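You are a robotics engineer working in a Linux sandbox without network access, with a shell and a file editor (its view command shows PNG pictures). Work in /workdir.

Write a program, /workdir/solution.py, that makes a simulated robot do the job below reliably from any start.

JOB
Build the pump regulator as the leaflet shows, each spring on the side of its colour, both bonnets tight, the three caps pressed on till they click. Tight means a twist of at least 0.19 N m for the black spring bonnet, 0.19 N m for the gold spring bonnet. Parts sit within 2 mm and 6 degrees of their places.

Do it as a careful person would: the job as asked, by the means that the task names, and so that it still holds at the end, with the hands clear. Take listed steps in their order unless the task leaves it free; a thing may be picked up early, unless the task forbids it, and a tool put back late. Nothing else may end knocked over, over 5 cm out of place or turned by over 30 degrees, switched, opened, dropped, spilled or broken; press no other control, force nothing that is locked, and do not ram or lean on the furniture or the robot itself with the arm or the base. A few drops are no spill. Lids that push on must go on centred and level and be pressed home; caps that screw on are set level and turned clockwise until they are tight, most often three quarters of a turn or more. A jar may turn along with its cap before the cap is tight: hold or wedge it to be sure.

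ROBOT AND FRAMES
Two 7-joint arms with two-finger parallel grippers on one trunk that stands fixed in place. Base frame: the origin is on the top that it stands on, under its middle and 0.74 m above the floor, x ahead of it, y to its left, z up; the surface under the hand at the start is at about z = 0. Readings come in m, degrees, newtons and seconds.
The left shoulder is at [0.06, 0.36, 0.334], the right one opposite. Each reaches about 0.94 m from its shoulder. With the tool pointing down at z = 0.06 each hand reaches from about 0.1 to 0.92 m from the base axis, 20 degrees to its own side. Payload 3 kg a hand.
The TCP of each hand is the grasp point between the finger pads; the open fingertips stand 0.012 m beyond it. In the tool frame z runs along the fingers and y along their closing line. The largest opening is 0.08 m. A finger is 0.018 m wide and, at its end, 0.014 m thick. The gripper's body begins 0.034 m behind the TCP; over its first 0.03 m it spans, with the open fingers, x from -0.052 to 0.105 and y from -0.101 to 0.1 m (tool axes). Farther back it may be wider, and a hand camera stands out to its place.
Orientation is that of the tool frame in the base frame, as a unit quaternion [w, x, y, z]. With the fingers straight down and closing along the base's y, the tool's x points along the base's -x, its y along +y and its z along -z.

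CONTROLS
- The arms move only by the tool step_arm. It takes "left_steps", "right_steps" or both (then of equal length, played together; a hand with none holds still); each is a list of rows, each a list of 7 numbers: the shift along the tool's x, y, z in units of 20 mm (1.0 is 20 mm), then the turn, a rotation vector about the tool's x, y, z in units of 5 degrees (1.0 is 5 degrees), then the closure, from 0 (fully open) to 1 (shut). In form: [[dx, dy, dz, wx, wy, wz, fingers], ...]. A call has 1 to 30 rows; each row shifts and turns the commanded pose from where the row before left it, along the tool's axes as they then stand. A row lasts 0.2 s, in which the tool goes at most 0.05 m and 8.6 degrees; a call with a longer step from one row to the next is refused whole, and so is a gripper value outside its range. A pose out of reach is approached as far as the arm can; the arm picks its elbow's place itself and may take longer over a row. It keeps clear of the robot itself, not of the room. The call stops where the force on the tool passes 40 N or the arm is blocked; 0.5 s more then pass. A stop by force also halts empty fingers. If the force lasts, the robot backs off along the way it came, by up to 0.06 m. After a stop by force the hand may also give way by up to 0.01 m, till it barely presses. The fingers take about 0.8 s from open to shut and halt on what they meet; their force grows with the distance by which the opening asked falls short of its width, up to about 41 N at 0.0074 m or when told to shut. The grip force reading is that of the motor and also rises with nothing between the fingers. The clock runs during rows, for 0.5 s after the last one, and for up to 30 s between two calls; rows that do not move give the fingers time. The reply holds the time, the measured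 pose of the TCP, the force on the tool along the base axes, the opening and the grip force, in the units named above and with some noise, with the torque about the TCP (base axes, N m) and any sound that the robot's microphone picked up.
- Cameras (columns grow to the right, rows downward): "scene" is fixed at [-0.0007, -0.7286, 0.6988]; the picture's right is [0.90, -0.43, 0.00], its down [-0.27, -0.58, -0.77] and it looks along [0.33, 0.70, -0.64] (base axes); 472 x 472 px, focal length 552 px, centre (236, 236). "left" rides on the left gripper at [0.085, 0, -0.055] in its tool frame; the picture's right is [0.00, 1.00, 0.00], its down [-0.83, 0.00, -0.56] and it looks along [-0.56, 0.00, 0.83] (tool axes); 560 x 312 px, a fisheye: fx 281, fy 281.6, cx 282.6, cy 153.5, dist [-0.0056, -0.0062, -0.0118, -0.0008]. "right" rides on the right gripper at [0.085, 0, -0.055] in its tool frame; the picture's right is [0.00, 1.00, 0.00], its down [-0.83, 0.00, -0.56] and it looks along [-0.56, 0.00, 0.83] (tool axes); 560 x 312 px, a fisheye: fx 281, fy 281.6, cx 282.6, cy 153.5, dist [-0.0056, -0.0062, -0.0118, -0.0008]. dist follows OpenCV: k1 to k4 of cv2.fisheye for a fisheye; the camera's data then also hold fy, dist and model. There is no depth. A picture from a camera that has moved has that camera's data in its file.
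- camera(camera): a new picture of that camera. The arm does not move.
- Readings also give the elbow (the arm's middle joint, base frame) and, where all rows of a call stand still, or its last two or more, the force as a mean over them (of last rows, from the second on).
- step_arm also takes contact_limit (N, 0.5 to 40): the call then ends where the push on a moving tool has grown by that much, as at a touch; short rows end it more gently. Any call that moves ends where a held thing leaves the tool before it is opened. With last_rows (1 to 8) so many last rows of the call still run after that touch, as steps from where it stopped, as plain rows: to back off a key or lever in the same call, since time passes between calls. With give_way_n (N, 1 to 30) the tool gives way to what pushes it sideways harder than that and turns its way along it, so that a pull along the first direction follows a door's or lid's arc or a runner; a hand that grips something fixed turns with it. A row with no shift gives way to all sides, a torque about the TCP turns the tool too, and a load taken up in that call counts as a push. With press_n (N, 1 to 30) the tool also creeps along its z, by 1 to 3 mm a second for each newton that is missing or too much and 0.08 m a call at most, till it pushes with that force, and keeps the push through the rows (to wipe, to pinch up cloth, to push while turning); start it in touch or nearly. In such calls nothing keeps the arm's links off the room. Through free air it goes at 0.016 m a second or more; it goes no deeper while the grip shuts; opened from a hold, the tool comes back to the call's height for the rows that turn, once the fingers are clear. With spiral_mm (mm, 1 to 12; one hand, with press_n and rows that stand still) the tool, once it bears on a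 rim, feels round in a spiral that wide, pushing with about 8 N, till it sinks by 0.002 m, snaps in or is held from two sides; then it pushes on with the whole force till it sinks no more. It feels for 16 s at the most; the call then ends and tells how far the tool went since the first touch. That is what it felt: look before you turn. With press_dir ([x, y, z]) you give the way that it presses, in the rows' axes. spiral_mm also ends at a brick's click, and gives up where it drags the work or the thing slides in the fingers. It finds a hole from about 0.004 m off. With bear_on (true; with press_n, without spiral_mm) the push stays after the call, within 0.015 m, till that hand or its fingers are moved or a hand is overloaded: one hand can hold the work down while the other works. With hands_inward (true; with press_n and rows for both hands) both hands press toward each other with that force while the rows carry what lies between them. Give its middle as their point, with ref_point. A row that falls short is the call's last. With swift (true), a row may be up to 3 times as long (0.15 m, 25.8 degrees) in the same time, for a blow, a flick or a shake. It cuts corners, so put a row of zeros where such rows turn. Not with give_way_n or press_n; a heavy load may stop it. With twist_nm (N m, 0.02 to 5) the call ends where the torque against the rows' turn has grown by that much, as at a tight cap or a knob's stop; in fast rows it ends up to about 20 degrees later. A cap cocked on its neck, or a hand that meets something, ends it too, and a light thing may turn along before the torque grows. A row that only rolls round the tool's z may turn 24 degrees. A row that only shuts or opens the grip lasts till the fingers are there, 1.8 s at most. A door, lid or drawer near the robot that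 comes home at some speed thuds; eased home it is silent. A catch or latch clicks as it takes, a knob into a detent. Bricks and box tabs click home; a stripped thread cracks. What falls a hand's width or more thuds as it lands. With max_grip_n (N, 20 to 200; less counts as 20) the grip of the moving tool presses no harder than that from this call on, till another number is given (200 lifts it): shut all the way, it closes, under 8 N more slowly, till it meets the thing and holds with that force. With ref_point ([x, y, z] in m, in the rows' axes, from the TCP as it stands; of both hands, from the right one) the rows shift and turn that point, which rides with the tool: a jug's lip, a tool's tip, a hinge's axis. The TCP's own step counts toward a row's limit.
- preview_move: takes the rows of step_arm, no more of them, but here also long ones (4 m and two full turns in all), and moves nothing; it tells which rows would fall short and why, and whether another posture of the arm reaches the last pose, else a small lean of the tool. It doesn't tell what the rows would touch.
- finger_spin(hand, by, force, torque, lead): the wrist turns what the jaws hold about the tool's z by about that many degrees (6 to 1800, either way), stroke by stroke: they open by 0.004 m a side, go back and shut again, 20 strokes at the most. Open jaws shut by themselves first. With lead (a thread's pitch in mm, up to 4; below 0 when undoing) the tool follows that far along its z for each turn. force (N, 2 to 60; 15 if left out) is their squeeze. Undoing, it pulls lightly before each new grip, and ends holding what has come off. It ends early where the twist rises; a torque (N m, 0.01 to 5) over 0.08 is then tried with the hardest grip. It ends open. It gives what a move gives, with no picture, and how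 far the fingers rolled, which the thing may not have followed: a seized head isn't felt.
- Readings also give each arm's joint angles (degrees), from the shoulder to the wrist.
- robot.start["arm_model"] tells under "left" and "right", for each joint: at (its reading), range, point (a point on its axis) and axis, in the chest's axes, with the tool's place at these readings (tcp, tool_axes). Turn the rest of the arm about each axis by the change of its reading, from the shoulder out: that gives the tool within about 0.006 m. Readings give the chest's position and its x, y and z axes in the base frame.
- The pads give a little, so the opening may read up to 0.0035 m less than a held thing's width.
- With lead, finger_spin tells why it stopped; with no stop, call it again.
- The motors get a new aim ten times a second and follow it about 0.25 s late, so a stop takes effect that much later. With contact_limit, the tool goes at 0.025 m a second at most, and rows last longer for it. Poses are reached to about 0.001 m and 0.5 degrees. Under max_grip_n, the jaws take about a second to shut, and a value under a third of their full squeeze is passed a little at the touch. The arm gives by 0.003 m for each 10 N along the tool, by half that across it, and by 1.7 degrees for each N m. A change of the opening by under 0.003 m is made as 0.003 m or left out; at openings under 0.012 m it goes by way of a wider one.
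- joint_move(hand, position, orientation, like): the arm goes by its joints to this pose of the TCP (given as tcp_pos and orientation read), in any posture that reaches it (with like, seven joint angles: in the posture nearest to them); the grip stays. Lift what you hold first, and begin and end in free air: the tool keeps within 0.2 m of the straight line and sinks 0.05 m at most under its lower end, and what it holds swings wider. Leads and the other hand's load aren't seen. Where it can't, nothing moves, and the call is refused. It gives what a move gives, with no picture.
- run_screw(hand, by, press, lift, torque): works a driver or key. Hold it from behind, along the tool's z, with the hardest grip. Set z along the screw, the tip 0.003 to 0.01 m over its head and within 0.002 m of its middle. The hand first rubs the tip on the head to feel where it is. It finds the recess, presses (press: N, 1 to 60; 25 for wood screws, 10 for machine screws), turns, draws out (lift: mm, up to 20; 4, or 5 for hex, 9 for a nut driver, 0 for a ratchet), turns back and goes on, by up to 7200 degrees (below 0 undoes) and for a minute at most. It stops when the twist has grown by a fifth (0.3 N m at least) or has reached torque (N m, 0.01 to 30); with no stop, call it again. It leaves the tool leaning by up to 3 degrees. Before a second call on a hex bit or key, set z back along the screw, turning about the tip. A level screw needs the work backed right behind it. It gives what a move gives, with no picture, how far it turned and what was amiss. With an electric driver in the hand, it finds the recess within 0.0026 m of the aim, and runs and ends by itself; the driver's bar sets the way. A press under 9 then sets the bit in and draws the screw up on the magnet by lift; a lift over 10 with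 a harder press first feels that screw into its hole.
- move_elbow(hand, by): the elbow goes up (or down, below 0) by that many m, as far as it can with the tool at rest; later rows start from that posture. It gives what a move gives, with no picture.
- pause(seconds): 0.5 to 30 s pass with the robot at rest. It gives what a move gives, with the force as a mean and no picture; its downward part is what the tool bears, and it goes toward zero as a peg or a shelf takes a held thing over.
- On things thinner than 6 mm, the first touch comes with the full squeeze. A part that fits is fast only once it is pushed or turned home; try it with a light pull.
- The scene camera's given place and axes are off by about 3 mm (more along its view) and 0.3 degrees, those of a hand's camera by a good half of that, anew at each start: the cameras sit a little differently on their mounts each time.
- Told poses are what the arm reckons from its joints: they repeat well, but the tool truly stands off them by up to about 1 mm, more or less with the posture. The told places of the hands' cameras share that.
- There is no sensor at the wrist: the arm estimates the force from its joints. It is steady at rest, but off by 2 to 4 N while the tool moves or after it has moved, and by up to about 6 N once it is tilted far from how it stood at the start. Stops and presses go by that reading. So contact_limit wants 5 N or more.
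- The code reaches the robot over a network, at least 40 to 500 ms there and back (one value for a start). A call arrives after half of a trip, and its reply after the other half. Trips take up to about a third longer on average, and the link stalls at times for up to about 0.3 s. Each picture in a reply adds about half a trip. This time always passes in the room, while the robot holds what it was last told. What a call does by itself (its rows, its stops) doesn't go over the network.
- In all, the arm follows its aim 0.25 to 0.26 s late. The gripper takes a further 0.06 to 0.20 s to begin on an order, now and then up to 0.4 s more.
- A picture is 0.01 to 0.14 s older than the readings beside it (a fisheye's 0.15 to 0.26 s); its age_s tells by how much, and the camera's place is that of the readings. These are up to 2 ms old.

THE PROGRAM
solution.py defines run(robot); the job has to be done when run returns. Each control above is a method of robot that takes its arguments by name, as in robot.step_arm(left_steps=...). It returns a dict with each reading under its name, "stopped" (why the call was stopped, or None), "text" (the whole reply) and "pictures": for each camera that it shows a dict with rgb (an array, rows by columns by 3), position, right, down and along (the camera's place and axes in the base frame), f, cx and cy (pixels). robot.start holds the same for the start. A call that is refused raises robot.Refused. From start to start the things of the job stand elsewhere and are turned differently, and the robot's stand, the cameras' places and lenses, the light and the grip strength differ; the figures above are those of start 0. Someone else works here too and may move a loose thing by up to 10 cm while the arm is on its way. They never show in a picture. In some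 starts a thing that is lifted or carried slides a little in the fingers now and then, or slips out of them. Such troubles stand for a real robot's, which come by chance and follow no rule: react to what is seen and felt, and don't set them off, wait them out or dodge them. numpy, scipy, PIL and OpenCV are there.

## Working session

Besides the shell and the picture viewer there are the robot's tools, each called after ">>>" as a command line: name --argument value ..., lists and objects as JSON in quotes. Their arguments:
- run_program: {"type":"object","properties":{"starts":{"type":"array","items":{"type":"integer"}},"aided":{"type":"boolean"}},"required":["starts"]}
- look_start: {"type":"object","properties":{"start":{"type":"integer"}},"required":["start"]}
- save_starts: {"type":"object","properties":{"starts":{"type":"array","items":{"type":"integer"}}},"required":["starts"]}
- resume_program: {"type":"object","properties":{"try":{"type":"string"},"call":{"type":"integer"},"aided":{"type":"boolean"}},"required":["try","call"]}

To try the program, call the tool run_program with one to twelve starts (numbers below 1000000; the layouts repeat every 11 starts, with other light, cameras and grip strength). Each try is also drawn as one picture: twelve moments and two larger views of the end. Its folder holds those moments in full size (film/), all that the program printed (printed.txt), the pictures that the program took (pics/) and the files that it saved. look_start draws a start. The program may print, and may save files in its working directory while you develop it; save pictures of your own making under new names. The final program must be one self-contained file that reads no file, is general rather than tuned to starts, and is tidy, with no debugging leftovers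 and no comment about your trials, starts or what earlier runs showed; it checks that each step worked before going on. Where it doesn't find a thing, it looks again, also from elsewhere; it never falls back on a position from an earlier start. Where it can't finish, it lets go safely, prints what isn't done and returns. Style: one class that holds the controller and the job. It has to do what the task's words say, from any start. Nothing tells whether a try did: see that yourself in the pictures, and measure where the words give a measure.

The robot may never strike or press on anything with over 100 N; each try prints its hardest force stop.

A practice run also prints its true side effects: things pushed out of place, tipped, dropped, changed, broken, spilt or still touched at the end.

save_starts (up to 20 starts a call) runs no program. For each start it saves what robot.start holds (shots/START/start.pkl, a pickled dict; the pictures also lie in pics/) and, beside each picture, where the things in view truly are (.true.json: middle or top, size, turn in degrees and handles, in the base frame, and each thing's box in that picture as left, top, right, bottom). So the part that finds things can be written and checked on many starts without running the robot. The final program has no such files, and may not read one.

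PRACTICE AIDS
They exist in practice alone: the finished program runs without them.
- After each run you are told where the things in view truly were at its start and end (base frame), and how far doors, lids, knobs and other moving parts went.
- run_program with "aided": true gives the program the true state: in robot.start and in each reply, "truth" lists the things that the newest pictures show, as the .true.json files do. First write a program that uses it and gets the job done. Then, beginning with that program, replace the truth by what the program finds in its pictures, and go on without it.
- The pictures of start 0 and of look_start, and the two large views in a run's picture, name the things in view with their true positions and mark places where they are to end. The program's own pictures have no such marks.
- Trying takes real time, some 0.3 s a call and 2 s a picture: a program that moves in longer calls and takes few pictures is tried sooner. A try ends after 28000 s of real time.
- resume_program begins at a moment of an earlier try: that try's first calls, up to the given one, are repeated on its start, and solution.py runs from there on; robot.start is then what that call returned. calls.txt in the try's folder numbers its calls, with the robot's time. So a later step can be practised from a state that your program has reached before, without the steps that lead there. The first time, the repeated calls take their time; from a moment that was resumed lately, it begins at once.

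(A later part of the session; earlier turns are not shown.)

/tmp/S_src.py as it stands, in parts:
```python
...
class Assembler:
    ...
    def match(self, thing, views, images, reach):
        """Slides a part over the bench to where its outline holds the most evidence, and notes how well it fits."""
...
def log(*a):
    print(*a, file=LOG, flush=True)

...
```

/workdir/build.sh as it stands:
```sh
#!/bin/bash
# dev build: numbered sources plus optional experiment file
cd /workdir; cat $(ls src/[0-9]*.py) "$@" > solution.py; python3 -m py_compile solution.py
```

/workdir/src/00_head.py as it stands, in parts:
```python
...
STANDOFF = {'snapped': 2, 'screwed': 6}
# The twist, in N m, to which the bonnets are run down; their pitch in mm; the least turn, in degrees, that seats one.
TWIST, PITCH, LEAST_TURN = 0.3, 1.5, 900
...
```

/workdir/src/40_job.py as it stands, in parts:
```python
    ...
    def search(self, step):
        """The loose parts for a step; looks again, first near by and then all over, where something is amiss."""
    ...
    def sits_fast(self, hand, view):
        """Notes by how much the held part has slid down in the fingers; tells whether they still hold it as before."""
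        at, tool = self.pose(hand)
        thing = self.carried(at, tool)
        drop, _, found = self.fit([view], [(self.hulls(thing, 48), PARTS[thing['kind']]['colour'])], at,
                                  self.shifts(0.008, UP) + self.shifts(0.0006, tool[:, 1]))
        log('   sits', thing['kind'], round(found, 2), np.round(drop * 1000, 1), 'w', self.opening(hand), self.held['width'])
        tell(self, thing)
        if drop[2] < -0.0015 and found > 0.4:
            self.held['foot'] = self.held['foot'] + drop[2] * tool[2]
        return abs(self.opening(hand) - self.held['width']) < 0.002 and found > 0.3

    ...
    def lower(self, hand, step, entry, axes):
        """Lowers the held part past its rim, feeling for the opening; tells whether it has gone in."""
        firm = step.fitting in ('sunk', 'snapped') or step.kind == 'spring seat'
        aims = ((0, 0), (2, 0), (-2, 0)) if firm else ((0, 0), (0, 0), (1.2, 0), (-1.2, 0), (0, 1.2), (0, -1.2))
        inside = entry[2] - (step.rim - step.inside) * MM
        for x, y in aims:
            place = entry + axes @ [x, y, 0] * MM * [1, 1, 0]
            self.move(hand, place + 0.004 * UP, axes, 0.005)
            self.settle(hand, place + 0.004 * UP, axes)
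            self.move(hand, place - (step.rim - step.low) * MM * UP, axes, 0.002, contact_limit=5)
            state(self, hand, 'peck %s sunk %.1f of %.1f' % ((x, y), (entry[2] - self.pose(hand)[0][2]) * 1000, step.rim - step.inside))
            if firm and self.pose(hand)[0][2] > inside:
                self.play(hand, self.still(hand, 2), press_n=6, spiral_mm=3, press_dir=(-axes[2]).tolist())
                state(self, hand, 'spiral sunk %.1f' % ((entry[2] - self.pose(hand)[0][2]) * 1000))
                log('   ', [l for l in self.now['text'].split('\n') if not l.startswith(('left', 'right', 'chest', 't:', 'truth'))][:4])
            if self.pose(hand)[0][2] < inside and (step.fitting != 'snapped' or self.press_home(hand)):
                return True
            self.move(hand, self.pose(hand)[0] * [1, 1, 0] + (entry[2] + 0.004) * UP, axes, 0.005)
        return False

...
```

```bash
cd /workdir && python3 - <<'E'
s=open('/workdir/src/40_job.py').read()
def rep(a,b):
    global s
    assert s.count(a)==1,(s.count(a),a)
    s=s.replace(a,b)
rep('''        aims = ((0, 0), (2, 0), (-2, 0)) if firm else ((0, 0), (0, 0), (1.2, 0), (-1.2, 0), (0, 1.2), (0, -1.2))
''','')
rep("for x, y in aims:","for x, y in WIDE_AIMS if firm else FINE_AIMS:")
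rep("< 0.002 and found > 0.3","< 0.002 and found > 0.2")
open('/workdir/src/40_job.py','w').write(s)
s=open('/workdir/src/00_head.py').read()
rep('''# The twist, in N m''','''# Where, in mm along the tool's x and y, a part is tried in its opening: with a feeling spiral, or by touch alone.
WIDE_AIMS = [(0, 0), (2, 0), (-2, 0)]
FINE_AIMS = [(0, 0), (-1.3, 0), (1.3, 0), (0, 0), (0, 1.2), (0, -1.2), (-2.6, 0), (2.6, 0),
             (-1.5, 1.2), (-1.5, -1.2), (1.5, 1.2), (1.5, -1.2)]
# The twist, in N m''')
open('/workdir/src/00_head.py','w').write(s)
E
cat > dev/sum.py <<'E'
"""One compact report per run: only what was out of the ordinary, and the extremes of the checks."""
import sys,re,glob,collections
for run in sys.argv[1:]:
  for d in sorted(glob.glob('/workdir/runs/'+run+'*')):
    L=open(d+'/log.txt').read().replace('np.float64','').replace('np.float32','').split('\n')
    step='survey'; ev=collections.OrderedDict(); lo={}; pecks=collections.Counter(); press={}; spin=collections.Counter(); end=''; cal=[]
    def low(k,v): lo[k]=min(lo.get(k,9),v)
    def add(x): ev.setdefault(step,[]).append(x)
    for l in L:
        w=l.split()
        if not w: continue
        if w[0]=='=====': step=' '.join(w[1:-1])
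        elif w[0]=='UPSET': add(' '.join(w[1:]).replace('the part ',''))
        elif w[0] in('LOST','TOUCH'): add(w[0])
        elif w[0]=='look' : add('LR')
        elif w[0]=='set': add('set'+w[2])
        elif w[0]=='leaflet' and step!='survey': add('SURVEY')
        elif w[0]=='calibrated': cal.append(round(float(w[-1]),2))
        elif w[0]=='peck': pecks[step]+=1
        elif w[0]=='press': press[step]=w[1]
        elif w[0]=='spin': spin[step]+=float(w[1])
        elif w[0]=='twist' and 'torque grew' not in l: add('NOT TIGHT')
        elif w[0]=='travel' and (' None ' not in l or float(re.search(r'miss (\S+)',l).group(1))>0.008): add('TRAVEL '+l[l.index('miss'):][:70])
        elif w[0]=='swing' and ' None ' not in l: add('SWING')
        elif w[0] in('sits','shows'):
            m=re.match(r'\s*\w+ ([a-z ]+) ([0-9.]+)',l); low(w[0]+' '+m.group(1).split()[-1],float(m.group(2)))
            if w[0]=='sits':
                z=float(re.search(r'\[([^\]]*)\]',l).group(1).split()[2])
                if z<-1.5: add('slid %.1f'%z)
        elif w[0]=='confirm': low('confirm',float(re.search(r'edges (\S+)',l).group(1)))
        elif w[0]=='END': end=w[1]
    print('##',d.split('/')[-1],'L%d'%(int(d.split('start')[1])%11),'end',end,'cal',cal,'press',list(press.values()),'spin',[int(v) for v in spin.values()],'pecks',{k:v for k,v in pecks.items() if v>1})
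    print('   low',{k:v for k,v in lo.items() if v<0.5})
    for k,v in ev.items():
        if not (len(v)==1 and v[0].startswith('set')): print('   ',k,':',', '.join(v)[:420])
E
python3 dev/sum.py 026; ./build.sh
```

```text
## 026_start42 L9 end 1092.7 cal [0.76, 0.75] press ['16', '23', '23'] spin [1396, 1394] pecks {'green regulator spring -1': 4}
   low {'shows spool': 0.44, 'sits guide': 0.32}
## 026_start43 L10 end 1162.3 cal [0.73, 0.75] press ['16', '23', '16'] spin [1421, 1395] pecks {}
   low {'confirm': 0.45, 'sits spool': 0.49, 'shows spool': 0.43, 'sits guide': 0.4, 'sits bonnet': 0.47}
    black spring bonnet 1 : set-0.6, something has been moved, LR, set0.7
## 026_start44 L0 end 1341.3 cal [0.76, 0.77] press ['16', '16', '23'] spin [1399, 1397] pecks {}
   low {'shows spool': 0.46, 'sits guide': 0.38, 'sits bonnet': 0.48}
    damping jet 0 : lies a little otherwise, set-0.1
    spring seat 1 : something has been moved, LR
    gold spring bonnet -1 : set0.1, lies a little otherwise, set0.0
## 026_start51 L7 end 271.2 cal [0.75, 0.76] press [] spin [] pecks {}
   low {}
```

>>> run_program --starts '[51,45,46,47]' --aided true

```text
start 51: the program ran to its end; ended at 1552 s after 741 calls; force stops 1, the hardest at 50 N; side effects: none; picture: runs/027_start51/film.png
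truly, at the start (base frame, m): pressure spool middle [0.209, -0.016, 0.033], turned -86.0 degrees; spring seat middle [0.419, 0.396, 0.008], turned -8.0 degrees; red regulator spring middle [0.428, 0.023, 0.018], turned 9.0 degrees; spring guide middle [0.312, -0.173, 0.011], turned 123.0 degrees; flow spool middle [0.383, 0.268, 0.027], turned 20.0 degrees; spring seat middle [0.242, 0.085, 0.008], turned -138.0 degrees; green regulator spring middle [0.261, 0.174, 0.018], turned 70.0 degrees; spring guide middle [0.183, 0.05, 0.011], turned -18.0 degrees; damping jet middle [0.315, 0.008, 0.009], turned 29.0 degrees; black spring bonnet middle [0.133, -0.067, 0.017], turned 66.0 degrees; red tamper cap middle [0.401, 0.345, 0.009], turned 13.0 degrees; gold spring bonnet middle [0.087, 0.155, 0.019], turned 158.0 degrees; green tamper cap middle [0.411, 0.154, 0.009], turned 113.0 degrees; regulator leaflet middle [0.574, 0.056, 0.133], turned -88.0 degrees; right spool carrier middle [0.23, 0.37, 0.009], turned -90.0 degrees
truly, at the end (base frame, m): spring seat middle [0.32, 0.178, 0.086], turned 153.0 degrees; red regulator spring middle [0.32, 0.177, 0.105], turned -2.0 degrees; spring guide middle [0.32, 0.177, 0.122], turned 123.0 degrees; spring seat middle [0.32, 0.082, 0.086], turned 41.0 degrees; green regulator spring middle [0.32, 0.082, 0.105], turned -155.0 degrees; spring guide middle [0.32, 0.081, 0.122], turned -78.0 degrees; black spring bonnet middle [0.32, 0.178, 0.109], turned -47.0 degrees; red tamper cap middle [0.32, 0.178, 0.148], turned 163.0 degrees; gold spring bonnet middle [0.32, 0.082, 0.109], turned 61.0 degrees; green tamper cap middle [0.32, 0.082, 0.148], turned -46.0 degrees; jet cap middle [0.32, 0.13, 0.071], turned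 -115.0 degrees; valve coil middle [0.364, -0.835, 0.022], turned -90.0 degrees; valve coil middle [0.364, -0.76, 0.022], turned -90.0 degrees; valve coil middle [0.364, -0.91, 0.022], turned -90.0 degrees

start 45: the program ran to its end; ended at 629 s after 414 calls; force stops 0; side effects: none; picture: runs/027_start45/film.png
truly, at the start (base frame, m): pressure spool middle [0.254, -0.275, 0.033], turned -102.0 degrees; spring guide middle [0.137, -0.095, 0.011], turned -70.0 degrees; flow spool middle [0.385, -0.065, 0.027], turned 112.0 degrees; spring seat middle [0.371, -0.368, 0.008], turned 28.0 degrees; green regulator spring middle [0.311, 0.34, 0.018], turned -76.0 degrees; spring guide middle [0.249, -0.165, 0.011], turned -31.0 degrees; damping jet middle [0.222, -0.125, 0.009], turned -103.0 degrees; black spring bonnet middle [0.485, -0.312, 0.017], turned -33.0 degrees; gold spring bonnet middle [0.245, -0.017, 0.019], turned 78.0 degrees; jet cap middle [0.165, 0.067, 0.012], turned -22.0 degrees; regulator leaflet middle [0.534, -0.001, 0.133], turned -92.0 degrees; left spool carrier middle [0.243, -0.324, 0.009], turned -102.0 degrees
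truly, at the end (base frame, m): spring guide middle [0.137, -0.095, 0.011], turned -70.0 degrees; flow spool middle [0.32, -0.118, 0.062], turned 92.0 degrees; spring seat middle [0.32, -0.023, 0.086], turned 66.0 degrees; green regulator spring middle [0.311, 0.34, 0.018], turned -76.0 degrees; spring guide middle [0.249, -0.165, 0.011], turned -31.0 degrees; black spring bonnet middle [0.485, -0.312, 0.017], turned -33.0 degrees; gold spring bonnet middle [0.245, -0.017, 0.019], turned 78.0 degrees; jet cap middle [0.32, -0.07, 0.071], turned 169.0 degrees; valve coil middle [0.364, -0.96, 0.022], turned -90.0 degrees
Not done (the spring seat is out of reach): spring seat, red regulator spring, green regulator spring, spring guide, spring guide, black spring bonnet, gold spring bonnet, red tamper cap, green tamper cap

start 46: the program ran to its end; ended at 1128 s after 615 calls; force stops 0; side effects: none; picture: runs/027_start46/film.png
truly, at the start (base frame, m): pressure spool middle [0.23, -0.06, 0.033], turned -90.0 degrees; spring seat middle [0.088, 0.141, 0.008], turned 130.0 degrees; red regulator spring middle [0.285, -0.187, 0.018], turned -39.0 degrees; spring guide middle [0.424, -0.199, 0.011], turned 77.0 degrees; flow spool middle [0.084, 0.208, 0.027], turned -162.0 degrees; spring seat middle [0.205, 0.194, 0.008], turned -112.0 degrees; green regulator spring middle [0.198, 0.535, 0.018], turned 116.0 degrees; spring guide middle [0.382, 0.195, 0.011], turned 126.0 degrees; damping jet middle [0.263, 0.042, 0.009], turned 145.0 degrees; black spring bonnet middle [0.328, -0.052, 0.017], turned -137.0 degrees; red tamper cap middle [0.023, 0.205, 0.009], turned 101.0 degrees; gold spring bonnet middle [0.411, 0.423, 0.019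], turned -17.0 degrees; green tamper cap middle [0.256, 0.193, 0.009], turned 107.0 degrees; jet cap middle [0.133, 0.244, 0.012], turned -94.0 degrees; regulator leaflet middle [0.564, 0.136, 0.133], turned -92.0 degrees; left spool carrier middle [0.23, -0.11, 0.009], turned -90.0 degrees
truly, at the end (base frame, m): spring seat middle [0.32, 0.082, 0.086], turned -109.0 degrees; green regulator spring middle [0.32, 0.082, 0.105], turned 65.0 degrees; spring guide middle [0.32, 0.082, 0.122], turned -54.0 degrees; black spring bonnet middle [0.32, 0.178, 0.109], turned -133.0 degrees; red tamper cap middle [0.32, 0.178, 0.148], turned 12.0 degrees; gold spring bonnet middle [0.32, 0.082, 0.109], turned -34.0 degrees; green tamper cap middle [0.32, 0.082, 0.148], turned 167.0 degrees; jet cap middle [0.32, 0.13, 0.071], turned 136.0 degrees; valve coil middle [0.363, -0.835, 0.022], turned -90.0 degrees; valve coil middle [0.363, -0.76, 0.022], turned -90.0 degrees; valve coil middle [0.363, -0.91, 0.022], turned -90.0 degrees

start 47: the program ran to its end; ended at 1320 s after 588 calls; force stops 0; side effects: none; picture: runs/027_start47/film.png
truly, at the start (base frame, m): pressure spool middle [0.259, -0.068, 0.033], turned -85.0 degrees; spring seat middle [0.228, 0.122, 0.008], turned -83.0 degrees; red regulator spring middle [0.41, -0.045, 0.018], turned 111.0 degrees; spring guide middle [0.323, -0.289, 0.011], turned 54.0 degrees; flow spool middle [0.296, 0.258, 0.027], turned 115.0 degrees; spring seat middle [0.202, -0.202, 0.008], turned -116.0 degrees; green regulator spring middle [0.176, 0.069, 0.018], turned -104.0 degrees; spring guide middle [0.478, 0.278, 0.011], turned 43.0 degrees; damping jet middle [0.155, 0.019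, 0.009], turned -60.0 degrees; black spring bonnet middle [0.401, -0.235, 0.017], turned -135.0 degrees; red tamper cap middle [0.368, 0.312, 0.009], turned 65.0 degrees; gold spring bonnet middle [0.094, 0.179, 0.019], turned -101.0 degrees; green tamper cap middle [0.195, -0.09, 0.009], turned 111.0 degrees; jet cap middle [0.118, 0.008, 0.012], turned 10.0 degrees; regulator leaflet middle [0.56, 0.029, 0.133], turned -91.0 degrees
truly, at the end (base frame, m): black spring bonnet middle [0.32, 0.178, 0.109], turned 73.0 degrees; red tamper cap middle [0.32, 0.178, 0.148], turned 46.0 degrees; gold spring bonnet middle [0.32, 0.082, 0.109], turned -171.0 degrees; green tamper cap middle [0.32, 0.082, 0.148], turned 111.0 degrees; jet cap middle [0.32, 0.13, 0.071], turned 169.0 degrees; valve coil middle [0.364, -0.835, 0.022], turned -90.0 degrees; valve coil middle [0.364, -0.76, 0.022], turned -90.0 degrees; valve coil middle [0.364, -0.91, 0.022], turned -90.0 degrees
```

```bash
cd /workdir; python3 dev/sum.py 027; sed -e 's/np.float64//g; s/np.float32//g' runs/027_start45/log.txt | awk '/===== spring seat -1/{f=1} f' | cut -c1-210 | awk 'NR<14 || /^travel|^swing|chosen/' | head -50; grep -c preview runs/027_start45/log.txt
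```

```text
## 027_start45 L1 end 629.1 cal [0.75, 0.76] press [] spin [] pecks {}
   low {'shows spool': 0.47}
    spring seat 1 : LOST, has slipped out, LR
    spring seat -1 : the grasp missed, LR, the grasp missed, LR, LOST, has slipped out, LR
## 027_start46 L2 end 1127.8 cal [0.76, 0.75] press ['16', '23', '23'] spin [1393, 1391] pecks {}
   low {'shows spool': 0.45, 'sits guide': 0.4}
## 027_start47 L3 end 1319.9 cal [0.75, 0.77] press ['16', '23', '16'] spin [1393, 1396] pecks {}
   low {'shows spool': 0.44, 'sits guide': 0.45, 'sits bonnet': 0.48}
    gold spring bonnet -1 : set-0.3, LOST, has slipped out, LR, set-3.5
## 027_start51 L7 end 1552.1 cal [0.74, 0.76] press ['16', '23', '23'] spin [1393, 1399] pecks {}
   low {'confirm': 0.49, 'shows spool': 0.42, 'sits guide': 0.41}
    flow spool -1 : LOST, has slipped out, LR
    spring seat 1 : something has been moved, LR
    green regulator spring -1 : LOST, has slipped out, LR, lies a little otherwise, set-0.0, lies a little otherwise, set1.6
    black spring bonnet 1 : TRAVEL miss 0.0693 None [44.5, 25.7, 40.4, 119.1, -25.2, 81.9, -12.8], the hand did not get there, set1.5
===== spring seat -1 430.6
travel left [0.44 0.44 0.36] [-0.  0.  0.] top 0.36 miss 0.002 None [36.4, -40.3, -41.1, 142.2, -26.6, 72.4, 11.4]
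swing left [-78.1, -13.6, -1.0, 126.5, -0.3, 67.4, -34.1] None 441.1
swing right [-11.5, -29.6, -0.3, 143.9, -0.2, 65.5, -11.7] None 443.8
  try 13.1 right [0.0904 0.2404 0.017 ] [130  33   0] 0.037000000000000005 ((0.007), (0.0), 30)
   preview 22 right hand would fall short: row 21, 22 (row 21: the arm would meet the robot's body; short by 0.081 m and 0.0 degrees; no clear p
  try 13.8 right [0.0878 0.2434 0.017 ] [120  33   0] 0.037000000000000005 ((0.004), (0.0), 21)
   preview 22 right hand would fall short: row 21, 22 (row 21: the arm would meet the robot's body; short by 0.081 m and 0.0 degrees; no clear p
  try 15.5 right [0.0909 0.2408 0.0167] [140  26   0] 0.037000000000000005 ((0.004), (0.0), 43)
   preview 22 right hand would fall short: row 21, 22 (row 21: the arm would meet the robot's body; short by 0.085 m and 0.0 degrees; no clear p
  try 15.6 right [0.0892 0.2397 0.017 ] [110  33   0] 0.037000000000000005 ((0.004), (0.0), 15)
   preview 22 right hand would fall short: row 21, 22 (row 21: the arm would meet the robot's body; short by 0.005 m and 0.0 degrees; no clear p
  try 16.1 right [0.0909 0.2408 0.017 ] [140  33   0] 0.037000000000000005 ((0.007), (0.0), 41)
travel right [ 0.44 -0.44  0.36] [-0.  0.  0.] top 0.36 miss 0.0003 None [-11.6, -29.3, -0.3, 143.6, -0.2, 66.0, -11.7]
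swing right [-78.5, -13.9, -0.5, 126.9, -0.1, 66.9, -34.1] None 449.4
swing left [-11.5, -29.6, -0.3, 143.9, -0.1, 65.6, -11.6] None 452.1
travel left [0.44 0.44 0.36] [-0.  0.  0.] top 0.36 miss 0.0002 None [-11.6, -29.6, -0.4, 143.9, 0.0, 65.6, -11.7]
swing left [-78.4, -13.7, -0.6, 126.6, -0.2, 67.2, -33.8] None 456.9
swing right [-11.8, -29.6, -0.3, 143.9, 0.0, 65.6, -11.7] None 460.3
travel right [ 0.44 -0.44  0.36] [-0.  0.  0.] top 0.36 miss 0.0005 None [-11.7, -29.2, -0.2, 143.5, -0.2, 66.0, -12.0]
swing right [-78.0, -13.6, -1.1, 126.4, -0.3, 67.4, -34.0] None 465.2
swing left [-11.5, -29.4, -0.5, 143.6, -0.1, 65.8, -11.8] None 468.6
travel left [0.44 0.44 0.36] [-0.  0.  0.] top 0.36 miss 0.0009 None [-11.6, -29.6, -0.2, 143.9, -0.5, 65.6, -11.5]
swing left [-78.6, -13.8, -0.5, 126.8, -0.2, 66.9, -34.1] None 473.1
swing right [-11.6, -29.5, -0.3, 143.7, -0.2, 65.8, -11.6] None 475.8
chosen after 18
travel right [0.0878 0.2394 0.077 ] [90. 33.  0.] top 0.36 miss 0.0028 None [92.4, 33.2, -10.0, 132.2, -23.5, -19.8, 20.3]
chosen after 3
travel right [0.0283 0.1913 0.14  ] [ 40. -15.   0.] top 0.164 miss 0.0008 None [77.1, 21.7, 13.7, 119.2, 8.7, 49.3, 44.0]
chosen after 1
travel right [0.1295 0.1734 0.14  ] [120.   0.   0.] top 0.144 miss 0.0003 None [62.4, 16.6, 19.8, 129.5, -9.8, 35.6, -30.4]
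chosen after 3
travel right [0.0909 0.2398 0.077 ] [110.  33.   0.] top 0.142 miss 0.0005 None [51.1, 37.9, 34.9, 131.9, 9.2, -13.0, -44.6]
travel right [ 0.44 -0.44  0.36] [-0.  0.  0.] top 0.36 miss 0.0042 None [16.7, -31.8, -25.0, 142.7, -14.0, 67.5, 0.6]
swing right [-11.2, -29.5, -0.6, 143.8, -0.2, 65.5, -11.8] None 533.2
chosen after 0
travel right [0.0276 0.1929 0.14  ] [40.  0.  0.] top 0.36 miss 0.0015 None [49.3, 24.4, 43.8, 125.5, -26.2, 39.4, 71.3]
travel right [ 0.44 -0.44  0.36] [-0.  0.  0.] top 0.36 miss 0.0041 None [-11.5, -30.1, 0.1, 143.8, -0.4, 65.8, -11.5]
swing right [-11.6, -29.3, -0.2, 143.6, -0.2, 65.9, -11.9] None 552.7
chosen after 0
travel right [0.1289 0.1751 0.14  ] [120.   0.   0.] top 0.36 miss 0.0039 None [43.9, 20.5, 37.8, 128.5, -21.3, 36.9, -22.7]
travel right [ 0.44 -0.44  0.36] [-0.  0.  0.] top 0.36 miss 0.0027 None [-10.8, -29.8, -1.1, 143.9, -0.8, 66.0, -11.3]
swing right [-10.7, -29.3, -0.9, 143.6, -0.7, 65.9, -11.1] None 570.5
chosen after 0
travel right [0.0922 0.1649 0.077 ] [100.   0.   0.] top 0.36 miss 0.0021 None [51.7, 27.2, 32.3, 130.5, -30.9, 29.6, 8.2]
chosen after 0
chosen after 0
travel right [0.0961 0.1486 0.14  ] [-0.  0.  0.] top 0.14 miss 0.0007 None [71.2, 12.2, 14.3, 135.5, -5.7, 32.6, 89.7]
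chosen after 0
travel right [0.1411 0.1226 0.14  ] [120.   0.   0.] top 0.14 miss 0.0013 None [50.4, 10.5, 29.0, 139.6, -9.4, 31.7, -33.0]
33
```

```bash
cd /workdir && sed -e 's/np.float64//g; s/np.float32//g' runs/027_start45/log.txt | awk '/===== spring seat -1/{f=1} f' | grep -v -E "preview|^  try|^swing|^travel .* 0.44|holes|truth (spring guide|green|red|black|gold)" | cut -c1-230 | head -70
```

```text
===== spring seat -1 430.6
chosen after 18
travel right [0.0878 0.2394 0.077 ] [90. 33.  0.] top 0.36 miss 0.0028 None [92.4, 33.2, -10.0, 132.2, -23.5, -19.8, 20.3]
  [pic 49 view_from_above t=486.1]
   confirm spring seat fit 0.95 seen 0.96 edges 0.77 [ 1.8 -0.8  0. ]
         truth spring seat upright [0.0896 0.2426 0.0075] err [ 0.6 -1.4 -0.5] tilt 0 age 0
   flip 0.77 0.42
  [pic 50 pick t=490.5]
   confirm spring seat fit 0.93 seen 0.95 edges 0.77 [-0.1  0.1  0. ]
         truth spring seat upright [0.0895 0.2427 0.0075] err [ 0.5 -1.3 -0.5] tilt 0 age 0
   flip 0.77 0.4
   shut [0.0882 0.238  0.0573] F [-1.   0.8 -0.2] T [-0.04, -0.1, -0.12] w 0.0 33.8 None t 492.8
UPSET the grasp missed
look round [0.0895 0.2427 0.0075]
chosen after 3
travel right [0.0283 0.1913 0.14  ] [ 40. -15.   0.] top 0.164 miss 0.0008 None [77.1, 21.7, 13.7, 119.2, 8.7, 49.3, 44.0]
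  [pic 51 look_round t=501.0]
chosen after 1
travel right [0.1295 0.1734 0.14  ] [120.   0.   0.] top 0.144 miss 0.0003 None [62.4, 16.6, 19.8, 129.5, -9.8, 35.6, -30.4]
  [pic 52 look_round t=506.0]
   blob brass [0.0895 0.2427 0.    ] 0.87 [('spring seat', 'upright', 986, (0.9), (0.93), 0.73), ('spring seat', 'inverted', 876, (0.77), (0.93), 0.5), ('spring seat', 'lying', 863, (0.82), (0.94), 0.53), ('spring seat', 'lying', 
   flip 0.73 0.48
         truth spring seat upright [0.0895 0.2436 0.0075] err [ 0.5 -0.4 -0.5] tilt 0 age 0
chosen after 3
travel right [0.0909 0.2398 0.077 ] [110.  33.   0.] top 0.142 miss 0.0005 None [51.1, 37.9, 34.9, 131.9, 9.2, -13.0, -44.6]
   elbow [51.2, 37.8, 34.8, 131.9, 9.2, -12.9, -44.6] 511.6 [0.0001 0.0001 0.0001]
  [pic 53 view_from_above t=512.7]
   confirm spring seat fit 0.97 seen 0.96 edges 0.79 [-0.5  0.6  0. ]
         truth spring seat upright [0.089  0.2441 0.0075] err [ 0.   0.1 -0.5] tilt 0 age 0
   flip 0.79 0.44
  [pic 54 pick t=516.7]
   confirm spring seat fit 0.98 seen 0.97 edges 0.79 [-0.2  0.2  0. ]
         truth spring seat upright [0.0889 0.2444 0.0075] err [-0.1  0.4 -0.5] tilt 0 age 0
   flip 0.79 0.41
   shut [0.0909 0.2403 0.059 ] F [-0.9  1.4 -1.1] T [-0.11, -0.07, -0.05] w 0.0 31.7 None t 520.2
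UPSET the grasp missed
look round [0.0889 0.2444 0.0075]
chosen after 0
travel right [0.0276 0.1929 0.14  ] [40.  0.  0.] top 0.36 miss 0.0015 None [49.3, 24.4, 43.8, 125.5, -26.2, 39.4, 71.3]
  [pic 55 look_round t=543.2]
chosen after 0
travel right [0.1289 0.1751 0.14  ] [120.   0.   0.] top 0.36 miss 0.0039 None [43.9, 20.5, 37.8, 128.5, -21.3, 36.9, -22.7]
  [pic 56 look_round t=561.4]
   blob brass [0.0889 0.2424 0.    ] 0.87 [('spring seat', 'upright', 949, (0.88), (0.93), 0.73), ('spring seat', 'inverted', 834, (0.76), (0.93), 0.5), ('spring seat', 'lying', 834, (0.81), (0.94), 0.49), ('spring seat', 'lying',
         truth spring seat lying [0.0896 0.2417 0.0105] err [ 0.6 -2.3  2.5] tilt 0 age 0
chosen after 0
travel right [0.0922 0.1649 0.077 ] [100.   0.   0.] top 0.36 miss 0.0021 None [51.7, 27.2, 32.3, 130.5, -30.9, 29.6, 8.2]
   elbow [57.6, 25.6, 26.8, 131.0, -25.1, 28.1, 4.1] 580.9 [-0.0013 -0.0007 -0.0005]
  [pic 57 view_from_above t=583.0]
   confirm red tamper cap fit 0.99 seen 0.99 edges 0.91 [0.8 0.3 0. ]
   hollow -1.88
  [pic 58 pick t=588.8]
   confirm red tamper cap fit 0.99 seen 0.99 edges 0.89 [-0.   0.1  0. ]
   hollow -3.31
   shut [0.0925 0.165  0.0172] F [-2.5  0.6  0.4] T [-0.05, -0.2, 0.26] w 0.02 44.2 None t 592.2
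chosen after 0
LOST red tamper cap [0.1261 0.1486 0.0968] stopped in row 14 (right hand): the held thing left the tool; the commanded pose is now the measured one
UPSET the part has slipped out
look round [0.1261 0.1486 0.0968]
chosen after 0
travel right [0.0961 0.1486 0.14  ] [-0.  0.  0.] top 0.14 miss 0.0007 None [71.2, 12.2, 14.3, 135.5, -5.7, 32.6, 89.7]
  [pic 59 look_round t=601.3]
chosen after 0
travel right [0.1411 0.1226 0.14  ] [120.   0.   0.] top 0.14 miss 0.0013 None [50.4, 10.5, 29.0, 139.6, -9.4, 31.7, -33.0]
  [pic 60 look_round t=607.0]
chosen after 0
travel right [0.1411 0.1746 0.14  ] [-120.    0.    0.] top 0.14 miss 0.0005 None [37.5, 22.1, 43.3, 128.3, -25.1, 37.8, -141.1]
  [pic 61 look_round t=612.8]
      review spring guide 0.29 fit 0.43 seen 0.62 [ 1.5 -5.5  0. ]
   blob red [0.0541 0.0786 0.    ] 0.91 [('red tamper cap', 'upright', 3240, (0.98), (0.98), 0.83), ('red tamper cap', 'lying', 3018, (0.92), (0.98), 0.63)]
```

```bash
cd /workdir && sed -e 's/np.float64//g; s/np.float32//g' runs/027_start45/log.txt | awk '/===== spring seat -1/{f=1} f' | grep -E "preview|^  try|chosen|UPSET|END" | sed -E 's/0\.0370+5/37/; s/0\.0290+5/29/; s/hand would fall short//; s/degrees//; s/ +/ /g' | awk '/try/{printf "\n%s", $0; next} {printf " | %s", substr($0,10,110)}' | cut -c1-200 | head -50; echo; sed -e 's/np.float64//g; s/np.float32//g' runs/027_start51/log.txt | grep -n -i -E "passed 40|40 N|force on the tool pass|blocked" | cut -c1-400; grep -n -i "force" runs/027_start51/calls.txt | head
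```

```text
 try 13.1 right [0.0904 0.2404 0.017 ] [130 33 0] 37 ((0.007), (0.0), 30) | 22 right : row 21, 22 (row 21: the arm would meet the robot's body; short by 0.081 m and 0.0 ; no clear p
 try 13.8 right [0.0878 0.2434 0.017 ] [120 33 0] 37 ((0.004), (0.0), 21) | 22 right : row 21, 22 (row 21: the arm would meet the robot's body; short by 0.081 m and 0.0 ; no clear p
 try 15.5 right [0.0909 0.2408 0.0167] [140 26 0] 37 ((0.004), (0.0), 43) | 22 right : row 21, 22 (row 21: the arm would meet the robot's body; short by 0.085 m and 0.0 ; no clear p
 try 15.6 right [0.0892 0.2397 0.017 ] [110 33 0] 37 ((0.004), (0.0), 15) | 22 right : row 21, 22 (row 21: the arm would meet the robot's body; short by 0.005 m and 0.0 ; no clear p
 try 16.1 right [0.0909 0.2408 0.017 ] [140 33 0] 37 ((0.007), (0.0), 41) | 22 right : row 21, 22 (row 21: the arm would meet the robot's body; short by 0.084 m and 0.0 ; no clear p
 try 16.9 left [0.0878 0.2434 0.0166] [310 -50 0] 37 ((0.004), (0.0), 6) | 14 left : row 14 (row 14: the arm would meet the robot's body; short by 0.019 m and 0.0 ; no clear postur
 try 17.0 right [0.0909 0.2408 0.0166] [320 -50 0] 37 ((0.007), (0.0), 45) | 21 right : row 21 (row 21: the arm would meet the robot's body; short by 0.01 m and 0.0 ; no clear postur
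 try 17.6 right [0.0878 0.2394 0.0162] [90 18 0] 37 ((0.002), (0.0), 32) | 22 right : row 21, 22 (row 21: the arm would meet the robot's body; short by 0.021 m and 0.0 ; no clear p
 try 17.7 right [0.0913 0.2414 0.0166] [330 -50 0] 0.029 ((0.007), (0.0), 51) | 21 right : row 21 (row 21: the arm would meet the robot's body; short by 0.009 m and 0.0 ; no clear postu
 try 17.8 right [0.0878 0.2434 0.0167] [90 26 0] 37 ((0.002), (0.003), 20) | 22 right : row 21, 22 (row 21: the arm would meet the robot's body; short by 0.016 m and 0.0 ; no clear p
 try 18.2 right [0.0904 0.2404 0.0167] [130 26 0] 37 ((0.002), (0.0), 36) | 22 right : row 21, 22 (row 21: the arm would meet the robot's body; short by 0.084 m and 0.0 ; no clear p
 try 18.3 right [0.0898 0.24 0.0167] [120 26 0] 37 ((0.002), (0.0), 29) | 22 right : row 21, 22 (row 21: the arm would meet the robot's body; short by 0.016 m and 0.0 ; no clear p
 try 18.5 left [0.0898 0.24 0.0166] [300 -50 0] 37 ((0.007), (0.0), 7) | 15 left : row 15 (row 15: the arm would meet the robot's body; short by 0.013 m and 0.0 ; no clear postur
 try 18.7 left [0.0909 0.2408 0.0166] [320 -50 0] 37 ((0.007), (0.0), 6) | 14 left : row 14 (row 14: the arm would meet the robot's body; short by 0.017 m and 0.0 ; no clear postur
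 try 18.9 left [0.0878 0.2434 0.0166] [330 -50 0] 37 ((0.004), (0.0), 5) | 14 left : row 14 (row 14: the arm would meet the robot's body; short by 0.036 m and 0.0 ; no clear postur
 try 19.5 right [0.0878 0.2434 0.017 ] [100 33 0] 37 ((0.002), (0.003), 11) | 22 right : row 21, 22 (row 21: the arm would meet the robot's body; short by 0.008 m and 0.0 ; no clear p
 try 20.8 right [0.0913 0.2414 0.017 ] [330 -41 0] 37 ((0.002), (0.0), 53) | 21 right : row 21 (row 21: the arm would meet the robot's body; short by 0.038 m and 0.0 ; no clear postu
 try 21.2 right [0.0913 0.2414 0.0167] [150 26 0] 37 ((0.002), (0.0), 51) | 22 right : row 20, 21, 22 (row 20: the arm would meet the other arm; short by 0.009 m and 1.0 ; no clear 
 try 21.4 right [0.0878 0.2394 0.017 ] [90 33 0] 37 ((0.002), (0.018), 9) | ter 18 |  grasp missed
 try 6.7 right [0.0283 0.1913 0.14 ] [40 0 0] 0.08 ((0.016), (0.021), 47) | 8 right : row 3 (row 3: the arm would meet the robot's body; short by 0.011 m and 6.0 ; another posture 
 try 8.4 right [0.0283 0.1913 0.17 ] [40 0 0] 0.08 ((0.016), (0.018), 47) | 8 right : row 3 (row 3: the arm would meet the robot's body; short by 0.006 m and 5.0 ; another posture 
 try 10.6 right [0.0283 0.1913 0.21 ] [40 0 0] 0.08 ((0.016), (0.012), 49) | 8 right : row 3 (row 3: the arm would meet the robot's body; short by 0.006 m and 5.0 ; another posture 
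 try 10.6 right [0.0283 0.1913 0.14 ] [ 40 -15 0] 0.08 ((0.004), (0.003), 55) | ter 3
 try 3.4 right [0.1045 0.2167 0.14 ] [120 0 0] 0.08 ((0.016), (0.0), 53) | 9 right : row 3, 4, 5, 6, 7 (row 3: the arm would meet the other arm; short by 0.008 m and 8.0 ; another
 try 3.4 right [0.1295 0.1734 0.14 ] [120 0 0] 0.08 ((0.016), (0.0), 44) | ter 1
 try 12.6 right [0.0921 0.2405 0.017 ] [130 33 0] 37 ((0.007), (0.0), 30) | 8 right : row 7, 8 (row 7: the arm would meet the robot's body; short by 0.082 m and 0.0 ; no clear post
 try 13.3 right [0.0895 0.2436 0.017 ] [120 33 0] 37 ((0.004), (0.0), 22) | 8 right : row 7, 8 (row 7: the arm would meet the robot's body; short by 0.081 m and 0.0 ; no clear post
 try 14.5 right [0.0895 0.2396 0.0167] [90 26 0] 37 ((0.004), (0.003), 19) | 7 right : row 6, 7 (row 6: the arm would meet the robot's body; short by 0.014 m and 0.0 ; no clear post
 try 14.7 right [0.0909 0.2398 0.017 ] [110 33 0] 37 ((0.004), (0.0), 15) | ter 3 |  grasp missed
 try 6.8 right [0.0276 0.1929 0.14 ] [40 0 0] 0.08 ((0.016), (0.024), 47) | ter 0
 try 3.4 right [0.1289 0.1751 0.14 ] [120 0 0] 0.08 ((0.016), (0.0), 44) | ter 0
 try 24.0 right [0.0819 0.2471 0.0169] [145. 32. 0.] 0.033 ((0.002), (0.0), 46) | 8 right : row 7, 8 (row 7: the arm would meet the robot's body; short by 0.091 m and 0.0 ; no clear post
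 try 25.0 right [0.081 0.2459 0.021 ] [145. 32. -8.] 0.033 ((0.002), (0.0), 33) | 8 right : row 7, 8 (row 7: the arm would meet the robot's body; short by 0.081 m and 0.0 ; no clear post
 try 24.0 right [0.0819 0.2471 0.0169] [145. 32. 0.] 0.033 ((0.002), (0.0), 46) | 22 right : row 21, 22 (row 21: the arm would meet the robot's body; short by 0.091 m and 0.0 ; no clear p
 try 25.0 right [0.081 0.2459 0.021 ] [145. 32. -8.] 0.033 ((0.002), (0.0), 33) | 22 right : row 21, 22 (row 21: the arm would meet the robot's body; short by 0.081 m and 0.0 ; no clear p
 try 3.5 right [0.0922 0.1649 0.017 ] [100 0 0] 37 ((0.016), (0.003), 42) | ter 0
 try 5.0 right [0.1397 0.14 0.0172] [0. 0. 0.] 0.036000000000000004 ((0.016), (0.0), 38) | ter 0 |  part has slipped out
 try 3.6 right [0.0961 0.1486 0.14 ] [0 0 0] 0.08 ((0.016), (0.009), 33) | ter 0
 try 3.4 right [0.1411 0.1226 0.14 ] [120 0 0] 0.08 ((0.016), (0.0), 34) | ter 0
 try 3.4 right [0.1411 0.1746 0.14 ] [240 0 0] 0.08 ((0.016), (0.0), 45) | ter 0
 try 24.0 right [0.0819 0.2471 0.0169] [145. 32. 0.] 0.033 ((0.002), (0.0), 46) | 22 right : row 21, 22 (row 21: the arm would meet the robot's body; short by 0.09 m and 0.0 ; no clear po
 try 25.0 right [0.081 0.2459 0.021 ] [145. 32. -8.] 0.033 ((0.002), (0.0), 33) | 22 right : row 21, 22 (row 21: the arm would meet the robot's body; short by 0.081 m and 0.0 ; no clear p
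 try 24.0 right [0.0819 0.2471 0.0169] [145. 32. 0.] 0.033 ((0.002), (0.0), 46) | 22 right : row 21, 22 (row 21: the arm would meet the robot's body; short by 0.09 m and 0.0 ; no clear po
 try 25.0 right [0.081 0.2459 0.021 ] [145. 32. -8.] 0.033 ((0.002), (0.0), 33) | 22 right : row 21, 22 (row 21: the arm would meet the robot's body; short by 0.081 m and 0.0 ; no clear p | 

199:   spiral sunk 34.8 [0.3204 0.1781 0.0894] F [ 0.2  0.4 -0.6] T [-0.06, 0.07, 0.0] w 0.0108 44.3 stopped in row 2 (left hand): the force on the tool passed its limit at 50 N (the readings are from after the stop); the commanded pose is now the measured one t 368.8
200:    ['stops so far: 1, the hardest at 50 N', 'stopped in row 2 (left hand): the force on the tool passed its limit at 50 N (the readings are from after the stop); the commanded pose is now the measured one']
```

```bash
cd /workdir && sed -e 's/np.float64//g; s/np.float32//g' runs/027_start51/log.txt | awk '/===== black/{f=1} f' | head -24 | cut -c1-230; sed -e 's/np.float64//g; s/np.float32//g' runs/027_start51/log.txt | grep -o -E "stopped in row [0-9]+ \([a-z ]+\): .{0,60}" | sed -E 's/.*\): //' | sort | uniq -c;  sed -e 's/np.float64//g; s/np.float32//g' runs/027_start51/log.txt | grep -E " F \[" | python3 -c "
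import sys,re
for l in sys.stdin:
    f=[float(x) for x in re.search(r' F \[([^\]]*)\]',l).group(1).split()]
    if max(map(abs,f))>16 and 'press' not in l: print(l[:200].rstrip())
"
```

```text
===== black spring bonnet 1 1015.6
travel right [ 0.44 -0.44  0.36] [-0.  0.  0.] top 0.36 miss 0.0011 None [-5.0, -30.0, -6.3, 144.0, -3.4, 65.6, -9.1]
swing right [-77.6, -13.8, -1.4, 126.7, -0.6, 67.1, -33.6] None 1025.0
swing left [-11.5, -29.3, -0.2, 143.5, -0.2, 66.0, -11.9] None 1027.9
  try 7.8 left [ 0.127  -0.08    0.0228] [-115.  -45.   -8.] 0.059000000000000004 ((0.007), (0.0), 60)
   preview 18 left hand would fall short: row 18 (row 18: the arm would meet the robot's body; short by 0.007 m and 0.0 degrees; no clear postur
  try 9.2 left [ 0.127  -0.08    0.0229] [-115.  -39.   -8.] 0.059000000000000004 ((0.004), (0.0), 55)
chosen after 1
travel left [ 0.127  -0.08    0.0829] [-115.  -39.   -8.] top 0.36 miss 0.0693 None [44.5, 25.7, 40.4, 119.1, -25.2, 81.9, -12.8]
travel left [0.44 0.44 0.36] [-0.  0.  0.] top 0.36 miss 0.001 None [48.7, -48.6, -49.9, 141.2, -35.7, 77.8, 19.3]
swing left [-11.5, -29.5, -0.4, 143.8, -0.1, 65.8, -11.7] None 1047.8
UPSET the hand did not get there
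  try 7.3 left [ 0.127  -0.08    0.0228] [-115.  -45.   -8.] 0.059000000000000004 ((0.007), (0.0), 60)
   preview 18 left hand would fall short: row 16, 17, 18 (row 16: the arm would meet the other arm; short by 0.051 m and 9.0 degrees; no clear p
  try 8.7 left [ 0.127  -0.08    0.0229] [-115.  -39.   -8.] 0.059000000000000004 ((0.004), (0.0), 55)
   preview 18 left hand would fall short: row 16 (row 16: the arm would meet the other arm; short by 0.012 m and 2.0 degrees; another posture of
  try 9.0 left [ 0.1288 -0.0808  0.0276] [-115.  -45.  -15.] 0.059000000000000004 ((0.011), (0.0), 59)
   preview 18 left hand would fall short: row 16, 17, 18 (row 16: the arm would meet the other arm; short by 0.05 m and 9.0 degrees; no clear po
  try 9.1 left [ 0.127  -0.08    0.0229] [-115.  -33.   -8.] 0.059000000000000004 ((0.004), (0.0), 51)
chosen after 3
travel left [ 0.127  -0.08    0.0829] [-115.  -33.   -8.] top 0.36 miss 0.0036 None [47.8, 31.9, 37.6, 121.8, -29.2, 70.6, -10.8]
   elbow [72.9, 25.9, 11.9, 122.9, -16.1, 65.9, -20.6] 1058.8 [ 0.0012  0.0009 -0.0026]
  [pic 91 view_from_above t=1060.1]
   confirm black spring bonnet fit 0.99 seen 0.99 edges 0.73 [ 0.6 -1.8  0. ]
      2 it sank and bears again, or is held from two sides; the comm
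     20 the force on the tool changed by as much as was asked; the c
      2 the force on the tool passed its limit at 50 N (the readings
      2 the held thing left the tool; the commanded pose is now the 
      2 the torque grew by the amount asked; the commanded pose is n
```

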